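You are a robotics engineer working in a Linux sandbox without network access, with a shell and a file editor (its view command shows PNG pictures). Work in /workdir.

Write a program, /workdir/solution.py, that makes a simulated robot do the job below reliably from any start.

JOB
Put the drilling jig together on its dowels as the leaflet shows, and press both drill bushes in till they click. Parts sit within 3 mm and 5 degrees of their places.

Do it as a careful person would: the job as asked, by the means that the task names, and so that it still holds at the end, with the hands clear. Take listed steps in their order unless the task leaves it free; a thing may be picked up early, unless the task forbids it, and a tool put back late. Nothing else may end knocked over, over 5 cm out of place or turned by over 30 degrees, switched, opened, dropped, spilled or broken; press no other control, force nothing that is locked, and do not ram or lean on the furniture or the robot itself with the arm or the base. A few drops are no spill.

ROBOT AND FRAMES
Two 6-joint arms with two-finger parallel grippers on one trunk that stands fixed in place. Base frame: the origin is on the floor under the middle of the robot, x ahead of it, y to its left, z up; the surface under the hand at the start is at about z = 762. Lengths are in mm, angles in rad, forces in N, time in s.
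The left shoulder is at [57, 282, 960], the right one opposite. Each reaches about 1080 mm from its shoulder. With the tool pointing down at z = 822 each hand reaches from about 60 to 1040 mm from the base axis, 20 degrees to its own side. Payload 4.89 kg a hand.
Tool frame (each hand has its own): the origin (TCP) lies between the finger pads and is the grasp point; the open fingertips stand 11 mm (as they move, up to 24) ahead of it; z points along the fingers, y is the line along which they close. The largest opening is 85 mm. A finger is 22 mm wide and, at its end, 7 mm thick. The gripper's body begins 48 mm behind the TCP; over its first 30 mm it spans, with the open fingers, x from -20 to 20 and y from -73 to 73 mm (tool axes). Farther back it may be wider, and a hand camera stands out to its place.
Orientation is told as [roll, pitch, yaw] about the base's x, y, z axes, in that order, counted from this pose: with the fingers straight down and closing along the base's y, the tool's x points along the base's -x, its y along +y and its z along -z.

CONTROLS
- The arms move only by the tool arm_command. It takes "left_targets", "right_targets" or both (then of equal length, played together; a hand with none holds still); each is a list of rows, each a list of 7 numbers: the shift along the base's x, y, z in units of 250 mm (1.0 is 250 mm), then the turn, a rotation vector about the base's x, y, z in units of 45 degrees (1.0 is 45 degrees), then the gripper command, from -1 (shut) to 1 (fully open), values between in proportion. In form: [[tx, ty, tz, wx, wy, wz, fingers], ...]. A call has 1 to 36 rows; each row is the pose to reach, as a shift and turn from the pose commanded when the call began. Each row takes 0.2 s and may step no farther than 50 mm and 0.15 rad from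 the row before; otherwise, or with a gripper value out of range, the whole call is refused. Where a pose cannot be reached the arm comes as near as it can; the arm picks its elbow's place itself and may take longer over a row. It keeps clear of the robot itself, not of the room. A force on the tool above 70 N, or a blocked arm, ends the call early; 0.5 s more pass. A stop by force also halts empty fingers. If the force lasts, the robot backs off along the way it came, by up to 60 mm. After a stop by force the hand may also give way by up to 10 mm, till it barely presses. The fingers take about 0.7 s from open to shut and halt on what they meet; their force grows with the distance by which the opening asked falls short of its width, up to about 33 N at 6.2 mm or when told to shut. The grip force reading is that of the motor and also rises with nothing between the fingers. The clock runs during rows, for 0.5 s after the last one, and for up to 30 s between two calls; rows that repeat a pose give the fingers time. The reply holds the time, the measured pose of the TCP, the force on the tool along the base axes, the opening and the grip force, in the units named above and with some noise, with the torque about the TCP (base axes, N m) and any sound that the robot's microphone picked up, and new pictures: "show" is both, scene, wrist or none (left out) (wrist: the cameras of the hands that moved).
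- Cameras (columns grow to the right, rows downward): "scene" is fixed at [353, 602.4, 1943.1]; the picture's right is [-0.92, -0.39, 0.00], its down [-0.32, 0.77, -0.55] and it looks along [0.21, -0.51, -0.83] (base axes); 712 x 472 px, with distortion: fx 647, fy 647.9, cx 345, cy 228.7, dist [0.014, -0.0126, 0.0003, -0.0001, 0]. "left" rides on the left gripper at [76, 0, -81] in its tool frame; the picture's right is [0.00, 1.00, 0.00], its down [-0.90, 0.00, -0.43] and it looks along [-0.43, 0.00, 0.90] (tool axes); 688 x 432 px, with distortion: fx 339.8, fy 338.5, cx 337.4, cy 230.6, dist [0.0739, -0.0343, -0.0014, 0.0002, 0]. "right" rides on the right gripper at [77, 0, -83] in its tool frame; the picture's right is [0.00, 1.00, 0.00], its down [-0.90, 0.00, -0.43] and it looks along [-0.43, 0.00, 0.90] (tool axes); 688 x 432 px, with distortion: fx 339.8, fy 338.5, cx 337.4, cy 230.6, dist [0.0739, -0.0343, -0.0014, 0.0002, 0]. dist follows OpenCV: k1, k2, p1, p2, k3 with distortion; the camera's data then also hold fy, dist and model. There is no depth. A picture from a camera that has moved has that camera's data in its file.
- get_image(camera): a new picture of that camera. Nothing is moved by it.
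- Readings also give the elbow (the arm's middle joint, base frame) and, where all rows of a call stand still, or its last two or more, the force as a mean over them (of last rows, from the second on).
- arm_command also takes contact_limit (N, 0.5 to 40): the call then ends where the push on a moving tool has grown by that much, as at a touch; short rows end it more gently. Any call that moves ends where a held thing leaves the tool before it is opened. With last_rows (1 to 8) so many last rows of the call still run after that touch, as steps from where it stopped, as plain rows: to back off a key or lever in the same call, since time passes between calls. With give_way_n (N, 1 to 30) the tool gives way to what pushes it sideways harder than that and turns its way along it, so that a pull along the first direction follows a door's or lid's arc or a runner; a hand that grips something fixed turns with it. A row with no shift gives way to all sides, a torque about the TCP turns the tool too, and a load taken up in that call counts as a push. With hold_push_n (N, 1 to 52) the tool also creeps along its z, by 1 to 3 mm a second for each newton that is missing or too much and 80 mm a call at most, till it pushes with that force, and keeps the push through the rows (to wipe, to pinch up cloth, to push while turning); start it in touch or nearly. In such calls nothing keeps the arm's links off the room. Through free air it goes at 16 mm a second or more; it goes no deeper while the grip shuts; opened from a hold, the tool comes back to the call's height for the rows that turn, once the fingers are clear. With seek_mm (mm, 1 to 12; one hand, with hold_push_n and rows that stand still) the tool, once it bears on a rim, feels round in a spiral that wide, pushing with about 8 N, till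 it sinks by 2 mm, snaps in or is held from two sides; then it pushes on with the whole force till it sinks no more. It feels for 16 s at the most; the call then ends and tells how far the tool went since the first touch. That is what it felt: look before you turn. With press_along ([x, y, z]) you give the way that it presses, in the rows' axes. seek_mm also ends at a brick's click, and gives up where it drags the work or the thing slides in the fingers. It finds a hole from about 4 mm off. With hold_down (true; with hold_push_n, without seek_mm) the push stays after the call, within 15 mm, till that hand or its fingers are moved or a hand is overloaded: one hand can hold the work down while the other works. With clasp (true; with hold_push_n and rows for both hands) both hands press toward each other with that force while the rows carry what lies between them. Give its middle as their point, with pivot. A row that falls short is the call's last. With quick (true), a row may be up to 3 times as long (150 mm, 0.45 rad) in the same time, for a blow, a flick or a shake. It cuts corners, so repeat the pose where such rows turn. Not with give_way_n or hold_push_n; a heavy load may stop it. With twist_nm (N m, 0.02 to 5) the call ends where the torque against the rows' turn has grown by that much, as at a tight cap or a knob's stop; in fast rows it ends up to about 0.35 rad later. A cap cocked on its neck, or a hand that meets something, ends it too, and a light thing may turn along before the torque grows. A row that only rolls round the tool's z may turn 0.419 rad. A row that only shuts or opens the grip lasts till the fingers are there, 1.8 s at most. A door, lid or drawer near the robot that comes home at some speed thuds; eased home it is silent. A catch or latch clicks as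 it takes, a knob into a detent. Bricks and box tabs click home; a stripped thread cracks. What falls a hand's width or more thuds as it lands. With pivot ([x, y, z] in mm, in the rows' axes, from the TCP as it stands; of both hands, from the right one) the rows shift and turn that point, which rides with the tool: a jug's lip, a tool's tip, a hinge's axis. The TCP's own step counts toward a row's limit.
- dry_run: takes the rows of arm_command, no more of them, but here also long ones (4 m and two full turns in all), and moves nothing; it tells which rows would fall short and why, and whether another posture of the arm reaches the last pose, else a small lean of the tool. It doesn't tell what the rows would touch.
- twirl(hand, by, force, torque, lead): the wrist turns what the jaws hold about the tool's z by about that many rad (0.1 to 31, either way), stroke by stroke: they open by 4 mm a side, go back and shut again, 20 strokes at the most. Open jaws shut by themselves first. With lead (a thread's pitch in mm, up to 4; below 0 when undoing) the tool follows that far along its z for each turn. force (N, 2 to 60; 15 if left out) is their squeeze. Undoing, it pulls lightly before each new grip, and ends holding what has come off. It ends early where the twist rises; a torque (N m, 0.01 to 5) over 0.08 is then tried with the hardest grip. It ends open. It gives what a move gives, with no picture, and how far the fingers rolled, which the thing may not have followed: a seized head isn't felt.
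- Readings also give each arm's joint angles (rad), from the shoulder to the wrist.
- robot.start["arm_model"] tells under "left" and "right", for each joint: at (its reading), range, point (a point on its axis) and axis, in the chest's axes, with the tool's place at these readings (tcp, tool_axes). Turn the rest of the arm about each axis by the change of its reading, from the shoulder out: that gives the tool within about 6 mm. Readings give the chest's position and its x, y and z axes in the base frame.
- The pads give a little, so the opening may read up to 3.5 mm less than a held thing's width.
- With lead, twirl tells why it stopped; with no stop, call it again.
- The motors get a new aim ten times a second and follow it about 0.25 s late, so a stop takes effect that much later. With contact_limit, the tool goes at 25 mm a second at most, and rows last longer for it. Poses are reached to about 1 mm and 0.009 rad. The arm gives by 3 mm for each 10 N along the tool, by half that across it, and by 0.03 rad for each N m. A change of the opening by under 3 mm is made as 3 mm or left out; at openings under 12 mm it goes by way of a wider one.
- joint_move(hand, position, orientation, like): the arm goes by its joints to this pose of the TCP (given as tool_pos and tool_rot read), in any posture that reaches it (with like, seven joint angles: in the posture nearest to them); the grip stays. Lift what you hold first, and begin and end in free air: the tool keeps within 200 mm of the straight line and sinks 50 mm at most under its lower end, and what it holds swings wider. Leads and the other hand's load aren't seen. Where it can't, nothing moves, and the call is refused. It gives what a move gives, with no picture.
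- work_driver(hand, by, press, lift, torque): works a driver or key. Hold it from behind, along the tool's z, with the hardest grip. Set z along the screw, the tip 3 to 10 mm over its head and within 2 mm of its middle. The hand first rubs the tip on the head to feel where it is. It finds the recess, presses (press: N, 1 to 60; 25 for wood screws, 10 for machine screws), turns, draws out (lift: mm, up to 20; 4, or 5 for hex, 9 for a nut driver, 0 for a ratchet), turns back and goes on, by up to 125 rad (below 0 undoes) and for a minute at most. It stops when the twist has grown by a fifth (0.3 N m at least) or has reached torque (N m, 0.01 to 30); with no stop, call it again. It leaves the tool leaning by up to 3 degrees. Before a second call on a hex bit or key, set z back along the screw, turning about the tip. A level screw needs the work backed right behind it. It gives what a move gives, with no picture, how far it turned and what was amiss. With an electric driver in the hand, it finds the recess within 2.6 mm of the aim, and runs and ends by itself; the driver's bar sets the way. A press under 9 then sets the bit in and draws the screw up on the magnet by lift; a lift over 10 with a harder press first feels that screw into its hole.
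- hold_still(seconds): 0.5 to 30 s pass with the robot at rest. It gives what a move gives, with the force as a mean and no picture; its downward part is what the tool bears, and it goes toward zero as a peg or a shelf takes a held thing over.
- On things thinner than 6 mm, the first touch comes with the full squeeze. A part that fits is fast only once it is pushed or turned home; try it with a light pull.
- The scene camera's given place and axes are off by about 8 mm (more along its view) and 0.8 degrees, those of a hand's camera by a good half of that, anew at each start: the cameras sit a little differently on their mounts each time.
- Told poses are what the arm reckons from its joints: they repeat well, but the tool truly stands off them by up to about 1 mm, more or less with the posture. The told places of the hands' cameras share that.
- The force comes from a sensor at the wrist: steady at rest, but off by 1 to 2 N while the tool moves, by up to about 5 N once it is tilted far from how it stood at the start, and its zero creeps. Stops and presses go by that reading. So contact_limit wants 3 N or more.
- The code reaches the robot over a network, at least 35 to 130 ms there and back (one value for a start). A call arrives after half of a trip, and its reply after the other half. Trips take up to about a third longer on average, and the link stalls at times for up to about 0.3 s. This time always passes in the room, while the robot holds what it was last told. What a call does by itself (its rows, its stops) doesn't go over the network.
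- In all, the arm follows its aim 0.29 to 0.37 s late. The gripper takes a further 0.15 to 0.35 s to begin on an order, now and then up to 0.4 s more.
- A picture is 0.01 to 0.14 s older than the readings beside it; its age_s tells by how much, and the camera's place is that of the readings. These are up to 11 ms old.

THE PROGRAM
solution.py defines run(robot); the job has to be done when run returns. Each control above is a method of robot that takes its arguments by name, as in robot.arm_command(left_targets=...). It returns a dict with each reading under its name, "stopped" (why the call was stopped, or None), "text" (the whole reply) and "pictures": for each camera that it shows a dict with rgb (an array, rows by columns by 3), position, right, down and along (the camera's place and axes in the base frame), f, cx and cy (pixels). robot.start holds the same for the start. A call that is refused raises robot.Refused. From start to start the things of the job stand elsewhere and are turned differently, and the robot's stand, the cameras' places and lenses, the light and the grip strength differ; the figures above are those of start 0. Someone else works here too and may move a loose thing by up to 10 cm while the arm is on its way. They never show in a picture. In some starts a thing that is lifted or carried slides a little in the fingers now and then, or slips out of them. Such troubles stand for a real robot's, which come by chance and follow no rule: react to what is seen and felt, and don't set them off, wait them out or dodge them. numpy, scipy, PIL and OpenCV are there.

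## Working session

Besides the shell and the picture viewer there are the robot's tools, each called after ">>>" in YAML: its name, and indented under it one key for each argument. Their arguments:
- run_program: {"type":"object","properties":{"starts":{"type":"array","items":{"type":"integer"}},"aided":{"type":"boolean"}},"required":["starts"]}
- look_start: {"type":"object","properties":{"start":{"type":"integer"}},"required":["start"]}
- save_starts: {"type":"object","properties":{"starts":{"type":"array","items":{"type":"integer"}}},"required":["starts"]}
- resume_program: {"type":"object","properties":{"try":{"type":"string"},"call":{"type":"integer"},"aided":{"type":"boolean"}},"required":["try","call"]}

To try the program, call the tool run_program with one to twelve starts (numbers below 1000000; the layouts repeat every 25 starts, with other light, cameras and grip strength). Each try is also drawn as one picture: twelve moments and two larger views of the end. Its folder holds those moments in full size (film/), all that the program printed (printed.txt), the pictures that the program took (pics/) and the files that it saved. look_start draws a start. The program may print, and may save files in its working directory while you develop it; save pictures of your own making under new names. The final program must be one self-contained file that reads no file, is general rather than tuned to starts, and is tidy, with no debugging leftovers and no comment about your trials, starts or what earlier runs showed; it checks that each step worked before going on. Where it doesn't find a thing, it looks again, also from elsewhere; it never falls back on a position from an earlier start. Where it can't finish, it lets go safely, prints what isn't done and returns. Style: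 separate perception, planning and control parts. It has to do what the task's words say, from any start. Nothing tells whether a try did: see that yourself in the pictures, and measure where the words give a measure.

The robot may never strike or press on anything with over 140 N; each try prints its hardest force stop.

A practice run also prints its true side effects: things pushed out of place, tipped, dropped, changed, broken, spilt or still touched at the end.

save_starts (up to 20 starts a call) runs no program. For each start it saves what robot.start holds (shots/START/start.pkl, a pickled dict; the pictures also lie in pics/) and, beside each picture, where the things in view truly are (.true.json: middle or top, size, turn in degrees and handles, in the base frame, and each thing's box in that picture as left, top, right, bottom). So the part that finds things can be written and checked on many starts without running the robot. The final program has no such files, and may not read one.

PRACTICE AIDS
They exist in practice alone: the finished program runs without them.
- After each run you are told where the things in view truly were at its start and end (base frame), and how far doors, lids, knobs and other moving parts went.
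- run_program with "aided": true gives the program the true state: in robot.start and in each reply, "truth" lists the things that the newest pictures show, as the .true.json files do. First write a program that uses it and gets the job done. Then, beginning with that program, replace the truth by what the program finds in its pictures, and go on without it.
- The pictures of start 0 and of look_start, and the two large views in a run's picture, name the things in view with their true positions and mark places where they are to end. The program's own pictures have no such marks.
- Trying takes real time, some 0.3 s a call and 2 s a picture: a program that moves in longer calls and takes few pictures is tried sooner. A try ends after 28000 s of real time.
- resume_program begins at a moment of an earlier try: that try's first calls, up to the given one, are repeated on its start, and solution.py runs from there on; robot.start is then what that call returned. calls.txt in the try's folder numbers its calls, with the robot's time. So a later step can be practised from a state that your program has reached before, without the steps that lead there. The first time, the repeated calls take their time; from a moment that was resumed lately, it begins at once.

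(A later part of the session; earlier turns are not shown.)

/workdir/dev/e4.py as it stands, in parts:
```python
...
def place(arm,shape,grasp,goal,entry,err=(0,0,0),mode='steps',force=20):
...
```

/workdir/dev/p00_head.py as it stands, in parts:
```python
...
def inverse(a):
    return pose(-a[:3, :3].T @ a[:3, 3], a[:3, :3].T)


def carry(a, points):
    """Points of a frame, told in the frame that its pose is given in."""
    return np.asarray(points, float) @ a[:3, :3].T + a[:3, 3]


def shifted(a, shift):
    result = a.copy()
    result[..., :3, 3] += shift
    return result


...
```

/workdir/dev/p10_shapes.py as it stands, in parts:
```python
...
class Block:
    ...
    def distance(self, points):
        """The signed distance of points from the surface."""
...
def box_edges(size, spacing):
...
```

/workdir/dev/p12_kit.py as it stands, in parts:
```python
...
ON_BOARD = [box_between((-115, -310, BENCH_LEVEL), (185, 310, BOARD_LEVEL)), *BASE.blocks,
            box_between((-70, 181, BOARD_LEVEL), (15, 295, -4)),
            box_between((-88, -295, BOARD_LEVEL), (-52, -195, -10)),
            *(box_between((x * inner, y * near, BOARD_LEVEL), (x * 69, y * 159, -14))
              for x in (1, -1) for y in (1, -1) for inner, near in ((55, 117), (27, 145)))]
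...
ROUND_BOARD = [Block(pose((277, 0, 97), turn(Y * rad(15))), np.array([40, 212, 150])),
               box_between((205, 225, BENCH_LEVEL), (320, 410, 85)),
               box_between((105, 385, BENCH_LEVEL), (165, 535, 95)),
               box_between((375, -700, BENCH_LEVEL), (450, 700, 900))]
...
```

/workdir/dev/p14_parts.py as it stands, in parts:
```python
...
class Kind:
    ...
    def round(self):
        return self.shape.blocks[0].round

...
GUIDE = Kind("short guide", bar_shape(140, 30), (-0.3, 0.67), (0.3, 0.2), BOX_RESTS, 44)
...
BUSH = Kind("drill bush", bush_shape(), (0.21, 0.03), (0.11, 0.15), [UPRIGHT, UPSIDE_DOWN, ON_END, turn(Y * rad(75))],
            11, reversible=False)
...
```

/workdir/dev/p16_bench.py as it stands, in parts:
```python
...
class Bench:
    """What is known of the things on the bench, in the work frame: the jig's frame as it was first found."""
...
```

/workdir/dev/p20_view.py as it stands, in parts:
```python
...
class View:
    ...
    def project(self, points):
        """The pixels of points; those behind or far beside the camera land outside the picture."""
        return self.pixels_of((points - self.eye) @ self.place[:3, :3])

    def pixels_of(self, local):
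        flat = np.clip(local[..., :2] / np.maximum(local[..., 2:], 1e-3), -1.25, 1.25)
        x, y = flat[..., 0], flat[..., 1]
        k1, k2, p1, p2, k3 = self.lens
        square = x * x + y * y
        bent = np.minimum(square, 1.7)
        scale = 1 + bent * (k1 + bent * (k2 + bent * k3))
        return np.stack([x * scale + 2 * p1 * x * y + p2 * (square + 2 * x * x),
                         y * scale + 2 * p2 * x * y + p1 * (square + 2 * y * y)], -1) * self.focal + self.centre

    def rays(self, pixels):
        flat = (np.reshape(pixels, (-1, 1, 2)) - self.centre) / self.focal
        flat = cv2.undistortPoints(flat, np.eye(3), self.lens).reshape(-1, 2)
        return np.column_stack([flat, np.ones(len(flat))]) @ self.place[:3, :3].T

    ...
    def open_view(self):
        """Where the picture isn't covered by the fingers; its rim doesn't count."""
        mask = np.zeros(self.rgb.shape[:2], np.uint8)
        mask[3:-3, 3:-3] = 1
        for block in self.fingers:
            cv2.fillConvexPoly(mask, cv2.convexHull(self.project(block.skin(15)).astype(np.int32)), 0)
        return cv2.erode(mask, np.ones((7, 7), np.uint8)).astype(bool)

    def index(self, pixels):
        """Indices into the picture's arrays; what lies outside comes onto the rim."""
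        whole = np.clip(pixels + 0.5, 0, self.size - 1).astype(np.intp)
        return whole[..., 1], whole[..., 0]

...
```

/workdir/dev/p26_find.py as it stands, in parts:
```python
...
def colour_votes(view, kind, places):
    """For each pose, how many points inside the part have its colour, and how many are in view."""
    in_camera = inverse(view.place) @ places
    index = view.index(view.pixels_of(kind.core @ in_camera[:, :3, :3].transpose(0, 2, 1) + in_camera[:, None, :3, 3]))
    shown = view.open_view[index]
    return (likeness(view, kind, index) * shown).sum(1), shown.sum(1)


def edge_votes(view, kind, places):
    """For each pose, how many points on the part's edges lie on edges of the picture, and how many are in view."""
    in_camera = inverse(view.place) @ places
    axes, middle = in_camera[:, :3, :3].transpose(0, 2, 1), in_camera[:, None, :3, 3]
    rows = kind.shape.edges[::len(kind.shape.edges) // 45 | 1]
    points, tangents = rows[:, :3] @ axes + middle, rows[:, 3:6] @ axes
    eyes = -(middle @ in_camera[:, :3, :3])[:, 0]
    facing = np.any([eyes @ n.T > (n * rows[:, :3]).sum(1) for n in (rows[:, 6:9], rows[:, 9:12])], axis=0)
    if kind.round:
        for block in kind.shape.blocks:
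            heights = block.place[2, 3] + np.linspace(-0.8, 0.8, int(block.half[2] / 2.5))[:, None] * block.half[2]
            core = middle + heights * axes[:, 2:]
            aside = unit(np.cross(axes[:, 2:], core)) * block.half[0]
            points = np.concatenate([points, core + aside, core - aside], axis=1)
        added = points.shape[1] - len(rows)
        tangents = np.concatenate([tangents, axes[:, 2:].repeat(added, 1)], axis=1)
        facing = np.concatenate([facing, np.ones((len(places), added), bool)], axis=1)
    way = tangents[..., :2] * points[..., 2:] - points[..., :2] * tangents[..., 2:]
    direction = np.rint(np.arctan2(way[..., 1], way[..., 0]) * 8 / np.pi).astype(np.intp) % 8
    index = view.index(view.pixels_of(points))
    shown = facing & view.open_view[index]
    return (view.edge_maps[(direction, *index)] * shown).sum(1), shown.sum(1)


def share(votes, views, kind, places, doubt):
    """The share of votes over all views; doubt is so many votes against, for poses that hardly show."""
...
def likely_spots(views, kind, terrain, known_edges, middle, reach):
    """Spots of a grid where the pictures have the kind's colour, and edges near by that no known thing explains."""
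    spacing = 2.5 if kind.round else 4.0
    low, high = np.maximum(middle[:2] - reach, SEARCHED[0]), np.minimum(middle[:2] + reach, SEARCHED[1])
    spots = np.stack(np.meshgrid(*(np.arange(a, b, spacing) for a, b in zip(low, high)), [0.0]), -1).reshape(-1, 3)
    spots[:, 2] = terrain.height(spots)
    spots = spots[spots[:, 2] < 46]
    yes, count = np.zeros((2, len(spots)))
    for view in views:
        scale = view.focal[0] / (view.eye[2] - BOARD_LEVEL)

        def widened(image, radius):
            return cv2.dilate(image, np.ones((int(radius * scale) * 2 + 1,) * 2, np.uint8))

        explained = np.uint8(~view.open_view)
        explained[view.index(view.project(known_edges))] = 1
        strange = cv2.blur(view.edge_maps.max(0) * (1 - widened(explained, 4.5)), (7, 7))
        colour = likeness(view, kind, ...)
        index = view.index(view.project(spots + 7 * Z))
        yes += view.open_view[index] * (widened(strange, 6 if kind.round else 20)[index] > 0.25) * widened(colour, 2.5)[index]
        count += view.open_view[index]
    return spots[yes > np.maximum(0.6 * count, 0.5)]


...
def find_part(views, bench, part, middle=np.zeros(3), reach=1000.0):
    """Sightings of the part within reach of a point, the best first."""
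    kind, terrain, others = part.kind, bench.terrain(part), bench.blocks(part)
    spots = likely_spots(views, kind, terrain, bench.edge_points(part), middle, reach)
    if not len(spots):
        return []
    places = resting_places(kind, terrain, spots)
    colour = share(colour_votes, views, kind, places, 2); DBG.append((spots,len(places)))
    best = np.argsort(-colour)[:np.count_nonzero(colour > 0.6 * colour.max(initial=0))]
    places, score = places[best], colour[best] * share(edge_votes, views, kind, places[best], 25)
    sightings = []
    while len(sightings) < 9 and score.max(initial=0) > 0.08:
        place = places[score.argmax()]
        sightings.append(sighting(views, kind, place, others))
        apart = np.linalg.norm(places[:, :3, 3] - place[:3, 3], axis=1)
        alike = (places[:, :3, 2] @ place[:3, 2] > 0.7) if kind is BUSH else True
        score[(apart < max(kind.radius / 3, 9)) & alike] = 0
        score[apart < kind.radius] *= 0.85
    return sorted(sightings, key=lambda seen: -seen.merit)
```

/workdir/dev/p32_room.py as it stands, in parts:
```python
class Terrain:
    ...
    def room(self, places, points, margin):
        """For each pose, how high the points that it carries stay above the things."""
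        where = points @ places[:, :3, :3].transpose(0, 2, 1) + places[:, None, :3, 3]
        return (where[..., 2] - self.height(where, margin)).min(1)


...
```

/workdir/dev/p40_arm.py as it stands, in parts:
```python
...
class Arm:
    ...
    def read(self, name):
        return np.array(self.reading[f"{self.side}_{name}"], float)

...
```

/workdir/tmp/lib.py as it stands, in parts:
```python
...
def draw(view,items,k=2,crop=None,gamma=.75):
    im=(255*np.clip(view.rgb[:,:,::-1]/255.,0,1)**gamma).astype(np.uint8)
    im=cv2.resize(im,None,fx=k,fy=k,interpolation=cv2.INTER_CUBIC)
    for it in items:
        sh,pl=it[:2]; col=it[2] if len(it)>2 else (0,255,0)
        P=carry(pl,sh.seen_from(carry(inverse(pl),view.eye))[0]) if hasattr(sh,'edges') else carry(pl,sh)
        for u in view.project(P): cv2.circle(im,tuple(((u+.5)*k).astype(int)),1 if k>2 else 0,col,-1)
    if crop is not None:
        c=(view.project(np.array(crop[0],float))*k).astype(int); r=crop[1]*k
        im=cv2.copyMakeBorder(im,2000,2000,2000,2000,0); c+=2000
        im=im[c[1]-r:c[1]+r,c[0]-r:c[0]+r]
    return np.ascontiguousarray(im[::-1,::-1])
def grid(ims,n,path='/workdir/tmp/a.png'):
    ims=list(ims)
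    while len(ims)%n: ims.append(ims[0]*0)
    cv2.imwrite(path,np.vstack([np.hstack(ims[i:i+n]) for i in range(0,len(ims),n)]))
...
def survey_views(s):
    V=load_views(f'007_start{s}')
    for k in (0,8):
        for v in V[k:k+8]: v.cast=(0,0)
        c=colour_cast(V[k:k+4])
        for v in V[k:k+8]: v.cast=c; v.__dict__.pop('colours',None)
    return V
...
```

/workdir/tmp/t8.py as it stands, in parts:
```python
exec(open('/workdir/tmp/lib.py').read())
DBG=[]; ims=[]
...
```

View /workdir/tmp/a.png

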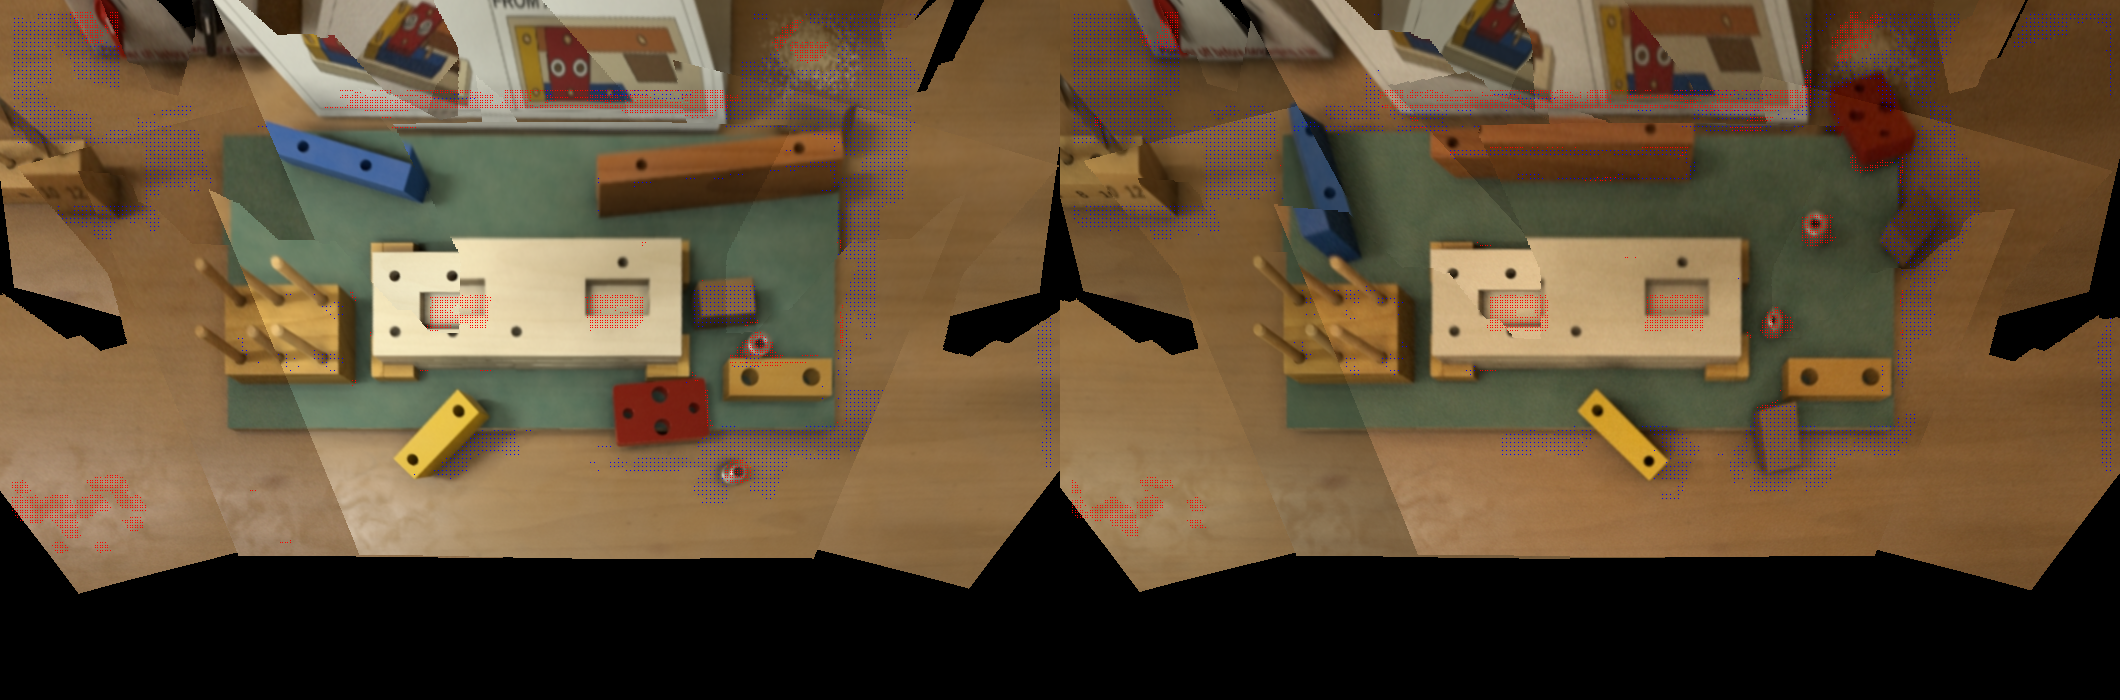

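```bash
cd /workdir; python - <<'E'
p='/workdir/dev/p26_find.py'; s=open(p).read()
s=s.replace("    spots = spots[spots[:, 2] < 46]\n","    spots = spots[np.min([block.distance(spots + 7 * Z) for block in ROUND_BOARD], axis=0) > 10]\n")
s=s.replace('''def edge_votes(view, kind, places):''','''def edge_votes(view, kind, places, count=45):''').replace("len(kind.shape.edges) // 45 | 1","len(kind.shape.edges) // count | 1")
s=s.replace('''    in_camera = inverse(view.place) @ places
''','''    in_camera = np.float32(inverse(view.place) @ places)
''')
s=s.replace("rows = kind.shape.edges[::len(kind.shape.edges) // count | 1]","rows = np.float32(kind.shape.edges[::len(kind.shape.edges) // count | 1])")
s=s.replace("view.pixels_of(kind.core @ in_camera[:, :3, :3].transpose(0, 2, 1) + in_camera[:, None, :3, 3]))","view.pixels_of(carry_all(in_camera, np.float32(kind.core))))")
a=s.index("    colour = share(colour_votes, views, kind, places, 2)"); b=s.index("    sightings = []")
s=s[:a]+'''    colour = share(colour_votes, views, kind, places, 2); DBG.append((spots,len(places)))
    best = np.flatnonzero(colour > 0.6 * colour.max(initial=0))
    score = colour[best] * share(functools.partial(edge_votes, count=14), views, kind, places[best], 8)
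    best = best[np.argsort(-score)[:8000]]
    places, score = places[best], colour[best] * share(edge_votes, views, kind, places[best], 25)
'''+s[b:]
open(p,'w').write(s)
p='/workdir/dev/p00_head.py'; s=open(p).read()
s=s.replace('''def shifted(a, shift):''','''def carry_all(poses, points):
    """The same for many poses at once."""
    return points @ poses[:, :3, :3].transpose(0, 2, 1) + poses[:, None, :3, 3]


def shifted(a, shift):''')
open(p,'w').write(s)
p='/workdir/dev/p32_room.py'; s=open(p).read()
s=s.replace("where = points @ places[:, :3, :3].transpose(0, 2, 1) + places[:, None, :3, 3]","where = carry_all(places, points)")
open(p,'w').write(s)
p='/workdir/dev/p20_view.py'; s=open(p).read()
a=s.index("    def pixels_of"); b=s.index("    def rays")
s=s[:a]+'''    def pixels_of(self, local):
        depth = np.maximum(local[..., 2], 1e-3)
        x, y = (np.clip(local[..., i] / depth, -1.25, 1.25) for i in (0, 1))
        k1, k2, p1, p2, k3, fx, fy, cx, cy = np.r_[self.lens, self.focal, self.centre].tolist()
        square = x * x + y * y
        bent = np.minimum(square, 1.7)
        scale = 1 + bent * (k1 + bent * (k2 + bent * k3)) + 2 * (p1 * y + p2 * x)
        return np.stack([(x * scale + p2 * square) * fx + cx, (y * scale + p1 * square) * fy + cy], -1)

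'''+s[b:]
s=s.replace('''        whole = np.clip(pixels + 0.5, 0, self.size - 1).astype(np.intp)
        return whole[..., 1], whole[..., 0]''','''        return tuple(np.clip(pixels[..., i] + 0.5, 0, int(self.size[i]) - 1).astype(np.intp) for i in (1, 0))''')
open(p,'w').write(s)
E
(python tmp/t8.py 50 51 53 54 55 57 > tmp/o1.txt & python tmp/t8.py 60 63 65 69 72 73 > tmp/o2.txt; wait); cat tmp/o1.txt tmp/o2.txt
```

```text
50
   long fence   2.9s 759 165112 0.91(0.5,0)
   short guide  1.1s 512 62082 0.90(0.9,0)
   end stop     1.6s 257 23179 0.90(0.5,0)
   bush bridge  1.6s 415 41440 0.88(0.7,0) 0.19(46.2,116)
   backing pad  4.9s 4043 225191 0.76(0.8,0) 0.59(0.9,2) 0.28(134.4,37)
   drill bush   2.7s 1466 61572 0.72(0.4,3) 0.37(302.1,81)[-6. 89.  9.] ~0.37(2.6,180) 0.35(111.9,78)[  -6. -103.    9.]
51
   long fence   3.3s 792 173879 0.94(0.2,0)
   short guide  0.7s 329 43839 0.84(0.2,0)
   end stop     1.4s 261 23467 0.92(0.3,0) 0.16(41.9,86)
   bush bridge  1.2s 480 43536 0.86(0.4,0) 0.19(45.1,111)
   backing pad  3.2s 3151 177514 0.83(0.6,0) 0.56(1.0,2) 0.36(260.9,96)[ 228. -323.  -14.]
   drill bush   3.0s 1987 83454 0.70(0.4,0) 0.67(1.1,9) ~0.50(8.9,82) ~0.35(3.9,180) 0.35(279.6,81)[-6. 89. 10.]
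53
   long fence   2.2s 654 147020 0.89(0.4,0) 0.30(98.8,0)
   short guide  1.3s 490 61174 0.80(0.5,0) 0.41(59.4,0)[159. 232.  -9.]
   end stop     0.3s 118 9736 0.60(0.8,1)
   bush bridge  0.6s 364 29214 0.85(0.3,0)
   backing pad  3.9s 3364 188879 0.83(0.3,0) 0.45(1.2,2) 0.34(68.6,78)[ 198. -223.  -11.]
   drill bush   2.8s 1916 80472 0.72(0.4,0) 0.48(0.6,0) ~0.45(1.0,180) ~0.40(3.0,173) 0.30(125.4,75)
54
   long fence   2.7s 788 171970 0.86(0.3,0)
   short guide  0.6s 227 25378 0.41(32.8,81)[195. 255. -12.] 0.35(44.5,0)[119. 240.  -9.]
   end stop     0.6s 270 25078 0.68(0.2,0)
   bush bridge  1.4s 406 39648 0.86(0.2,0) 0.20(59.3,88)
   backing pad  3.4s 3440 192853 0.81(0.7,0) 0.76(0.6,0) 0.25(143.3,76)
   drill bush   2.8s 1860 78120 0.68(0.6,0) 0.51(0.4,4) ~0.39(1.1,90) ~0.37(3.2,180) 0.35(200.2,81)[-6. 88. 10.]
55
   long fence   3.2s 810 175259 0.93(0.2,0)
   short guide  1.1s 347 40888 0.89(0.4,0) 0.22(61.7,81)
   end stop     1.6s 261 23383 0.90(0.5,0)
   bush bridge  1.7s 402 38961 0.90(0.4,0) 0.17(51.7,90)
   backing pad  3.7s 3818 211094 0.78(1.0,2) 0.70(0.8,0) 0.32(135.9,56)
   drill bush   2.3s 1860 78120 0.70(1.0,0) 0.57(0.5,92) ~0.47(2.1,165) 0.32(120.2,76)
57
   long fence   2.9s 779 172176 0.94(0.3,0)
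   short guide  0.7s 344 44209 0.93(0.3,0) 0.30(60.1,0)
   end stop     1.7s 261 23383 0.92(0.4,1)
   bush bridge  1.4s 422 41452 0.91(0.1,0) 0.17(46.1,116)
   backing pad  3.6s 3385 187590 0.83(0.3,0) 0.82(0.1,0) 0.27(180.0,56)
   drill bush   2.0s 1345 56490 0.69(0.5,0) 0.59(0.7,76) ~0.53(7.7,73) ~0.40(3.4,167) 0.33(157.2,11)[-6. 88. 10.]
60
   long fence   3.8s 925 200604 0.94(0.2,0)
   short guide  1.3s 434 58373 0.94(0.4,0) 0.34(60.0,0)[ 95. 285.  -9.]
   end stop     0.9s 364 26087 0.91(0.7,0)
   bush bridge  1.6s 437 42678 0.93(0.5,0) 0.18(45.8,116)
   backing pad  4.4s 3567 198095 0.87(0.5,0) 0.67(0.6,1) 0.26(141.1,65)
   drill bush   2.6s 1555 65310 0.56(1.3,11) 0.45(5.0,180) 0.30(396.5,79)
63
   long fence   3.5s 1070 234569 0.88(0.1,0)
   short guide  0.7s 342 40583 0.87(0.4,0) 0.27(75.2,1)
   end stop     0.5s 169 13994 0.82(0.7,1)
   bush bridge  1.1s 470 42134 0.82(0.4,1)
   backing pad  3.4s 3836 206638 0.65(0.9,2) 0.56(0.6,1) 0.38(537.6,93)[198. 240. -23.]
   drill bush   2.7s 1807 75894 0.69(0.6,0) 0.66(0.1,4) ~0.42(5.0,177) ~0.40(2.5,180) 0.28(84.9,75)
65
   long fence   3.6s 827 177730 0.90(0.5,1)
   short guide  1.0s 372 43135 0.90(0.6,0) 0.48(59.8,0)[123. 349.  -8.]
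   end stop     0.6s 224 18381 0.93(0.3,0)
   bush bridge  0.8s 400 37025 0.83(0.6,1) 0.17(51.9,80)
   backing pad  2.9s 2975 162971 0.79(0.3,1) 0.64(0.6,2) 0.24(146.1,77)
   drill bush   2.6s 1852 77784 0.74(0.9,3) 0.54(11.6,176) ~0.47(5.3,172) 0.32(369.4,80)
69
   long fence   1.9s 603 132440 0.70(0.6,0) 0.27(110.1,2)
   short guide  1.1s 366 44051 0.89(0.1,0) 0.11(77.7,11)
   end stop     1.0s 336 30573 0.88(0.1,1)
   bush bridge  1.0s 446 40981 0.79(0.7,1) 0.16(56.9,111)
   backing pad  3.2s 2948 160928 0.78(0.6,0) 0.74(0.8,0) 0.34(120.3,99)[ 200. -231.  -15.]
   drill bush   3.2s 1563 65646 0.69(0.6,0) 0.66(1.1,0) ~0.38(4.2,180) ~0.37(4.4,171) 0.34(115.9,78)[  -6. -103.    8.]
72
   long fence   3.2s 919 199486 0.92(0.5,0)
   short guide  0.7s 297 34768 0.89(0.4,0) 0.69(60.2,1)[195. 305.  -9.]
   end stop     1.4s 288 24022 0.94(0.2,1)
   bush bridge  1.1s 484 44518 0.91(0.4,1) 0.17(49.2,120)
   backing pad  3.5s 3364 190438 0.85(0.5,1) 0.66(0.6,1) 0.37(99.0,53)[ 200. -242.  -14.]
   drill bush   2.9s 1589 66738 0.79(0.2,0) 0.76(0.7,0) ~0.48(3.6,163) ~0.47(3.8,180) 0.25(142.2,78)
73
   long fence   3.2s 826 185876 0.91(0.1,0)
   short guide  0.8s 391 50553 0.91(0.5,0) 0.44(60.3,1)[-100.   31.   -9.]
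   end stop     0.8s 343 31899 0.92(0.8,0)
   bush bridge  1.0s 421 42184 0.93(0.3,0) 0.20(46.7,118)
   backing pad  3.6s 4142 231467 0.79(0.4,1) 0.74(0.5,0) 0.33(207.7,52)
   drill bush   3.2s 2063 86646 0.70(0.5,0) 0.68(0.9,3) ~0.56(4.3,162) ~0.43(2.5,166) 0.30(125.9,95)
```

```bash
cd /workdir; cat > tmp/t9.py <<'E'
exec(open('/workdir/tmp/lib.py').read())
DBG=[]; ims=[]
for s,k,c in ((50,BUSH,(75,-338,-26)),(55,BUSH,(138,-326,-26)),(57,BUSH,(-127,-5,-26)),(60,BUSH,(76,-351,-26)),(65,BUSH,(-70,-275,-11)),(54,GUIDE,(163,249,-9))):
    V=survey_views(s); V=V[4:8]+V[12:]; B=Bench(); part=next(p for p in B.parts if p.kind is k); c=np.array(c,float)
    S=find_part(V,B,part,c,30); print(s,len(DBG[-1][0]),[(round(x.merit,2),(x.place[:3,3]-c).round(1),x.place[:3,2].round(1)) for x in S[:3]])
    W=[v for v in V if v.open_view[v.index(v.project(c))]][:4]
    row=[cv2.resize(draw(v,[(k.shape,S[0].place)] if S else [],6 if k is BUSH else 2,(c,28 if k is BUSH else 110)),(336,336)) for v in W]
    ims+=row+[row[0]*0]*(4-len(row))
grid(ims,4)
E
python tmp/t9.py
```

```text
50 89 [(np.float64(0.63), array([-0.1, -0.3, -0.4]), array([ 0. , -1. ,  0.1])), (np.float64(0.43), array([ 3.2, -1.9,  0.6]), array([-0.9,  0.2,  0.3])), (np.float64(0.41), array([-1.8, -2.5,  0.5]), array([ 0., -0., -1.]))]
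55 97 [(np.float64(0.56), array([-0.4, -0.3, -0. ]), array([-0. , -1. ,  0.1])), (np.float64(0.47), array([-4.7,  0.7,  0.9]), array([ 0.1,  1. , -0. ])), (np.float64(0.44), array([ 4.5, -0.7, -3.8]), array([-1. , -0. ,  0.2]))]
57 69 [(np.float64(0.59), array([0.4, 0.2, 0.5]), array([-1. ,  0. ,  0.3])), (np.float64(0.47), array([0.4, 0.5, 1.6]), array([ 0.1,  0.2, -1. ])), (np.float64(0.4), array([ 1.3, -2.1,  0.6]), array([ 1. , -0. ,  0.3]))]
60 90 [(np.float64(0.55), array([-0. ,  0.8,  0.6]), array([ 0.1, -0.1, -1. ])), (np.float64(0.53), array([-1.4,  1.1, -2.7]), array([0.2, 0.2, 1. ])), (np.float64(0.43), array([ 3.6,  0.3, -0.6]), array([-0.9,  0.3,  0.2]))]
65 120 [(np.float64(0.59), array([-33.4,   7.9,   0.3]), array([-0.9,  0.2,  0.4])), (np.float64(0.54), array([ 0.1,  0.1, 11.6]), array([ 0. , -0.1, -1. ])), (np.float64(0.51), array([-0.4,  0.6, 12. ]), array([-0.2, -0. ,  1. ]))]
54 129 [(np.float64(0.44), array([27.5,  5.1, -0.8]), array([ 0.2, -1. ,  0.2])), (np.float64(0.38), array([-27.3,  -5.6,  -0.1]), array([-0.,  0.,  1.]))]
```

View /workdir/tmp/a.png

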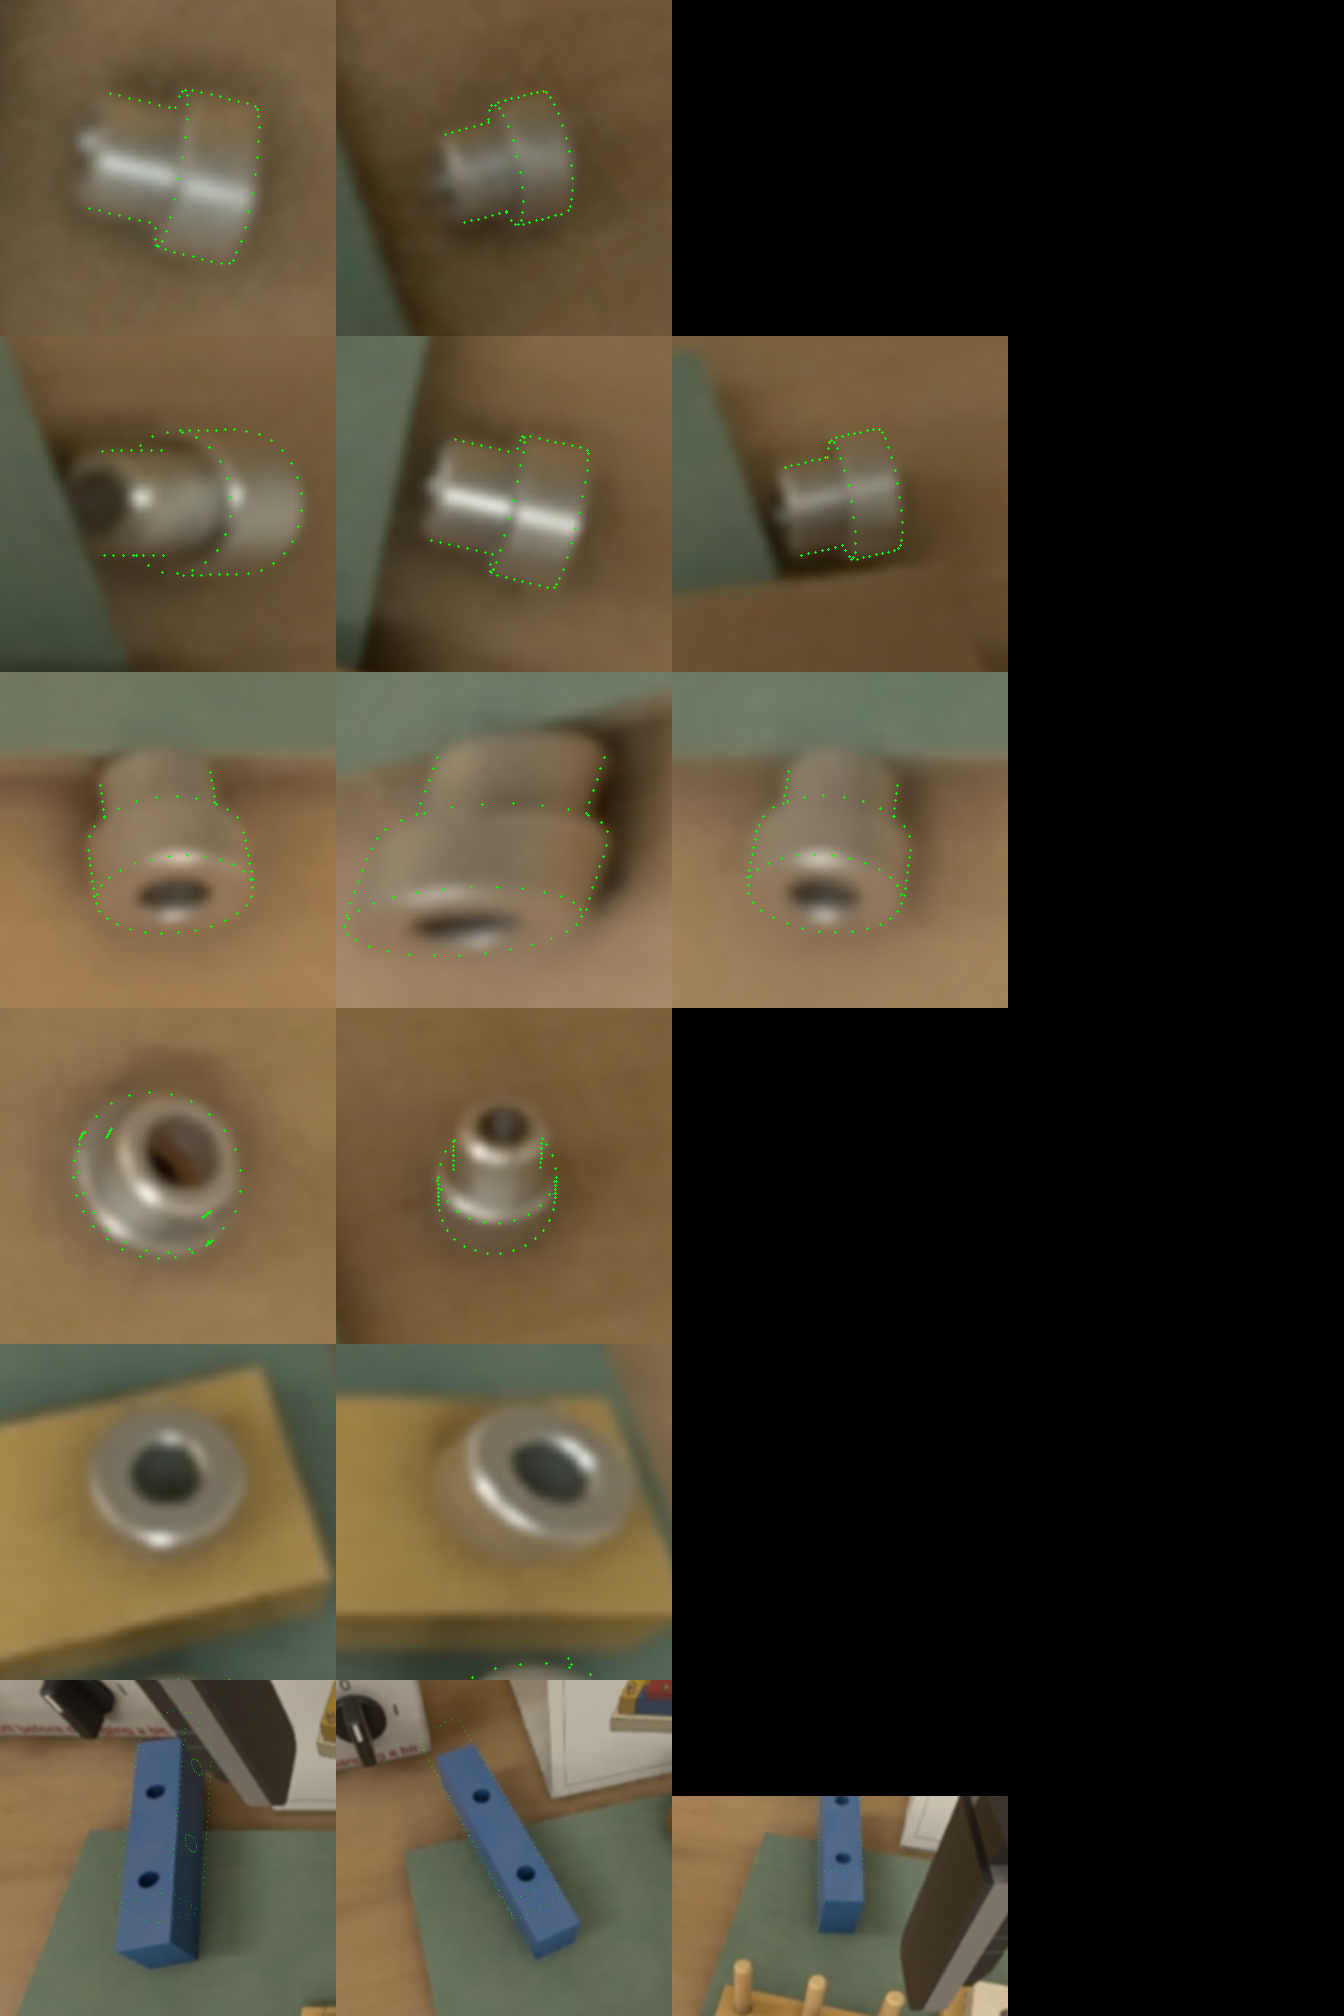

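```bash
cd /workdir; cat > tmp/t10.py <<'E'
exec(open('/workdir/tmp/lib.py').read())
ims=[]
pts=np.vstack([carry(b.place,box_edges(2*b.half,4)[:,:3]) for b in ON_BOARD+ROUND_BOARD[:3]])
V=survey_views(54)
for k in (3,4,5,13): ims.append(draw(V[k],[(pts,np.eye(4),(0,255,255))],1.45,gamma=.8))
V=survey_views(63)
for k in (5,14): ims.append(draw(V[k],[(pts,np.eye(4),(0,255,255))],1.45,gamma=.8))
grid(ims,2)
E
sed -i 's/cv2.circle(im,tuple(((u+.5)\*k).astype(int)),1 if k>2 else 0,col,-1)/cv2.circle(im,tuple(((u+.5)*k).astype(int)),1 if k>2 or col[2] else 0,col,-1)/' tmp/lib.py; python tmp/t10.py
```

```text
(no output)
```

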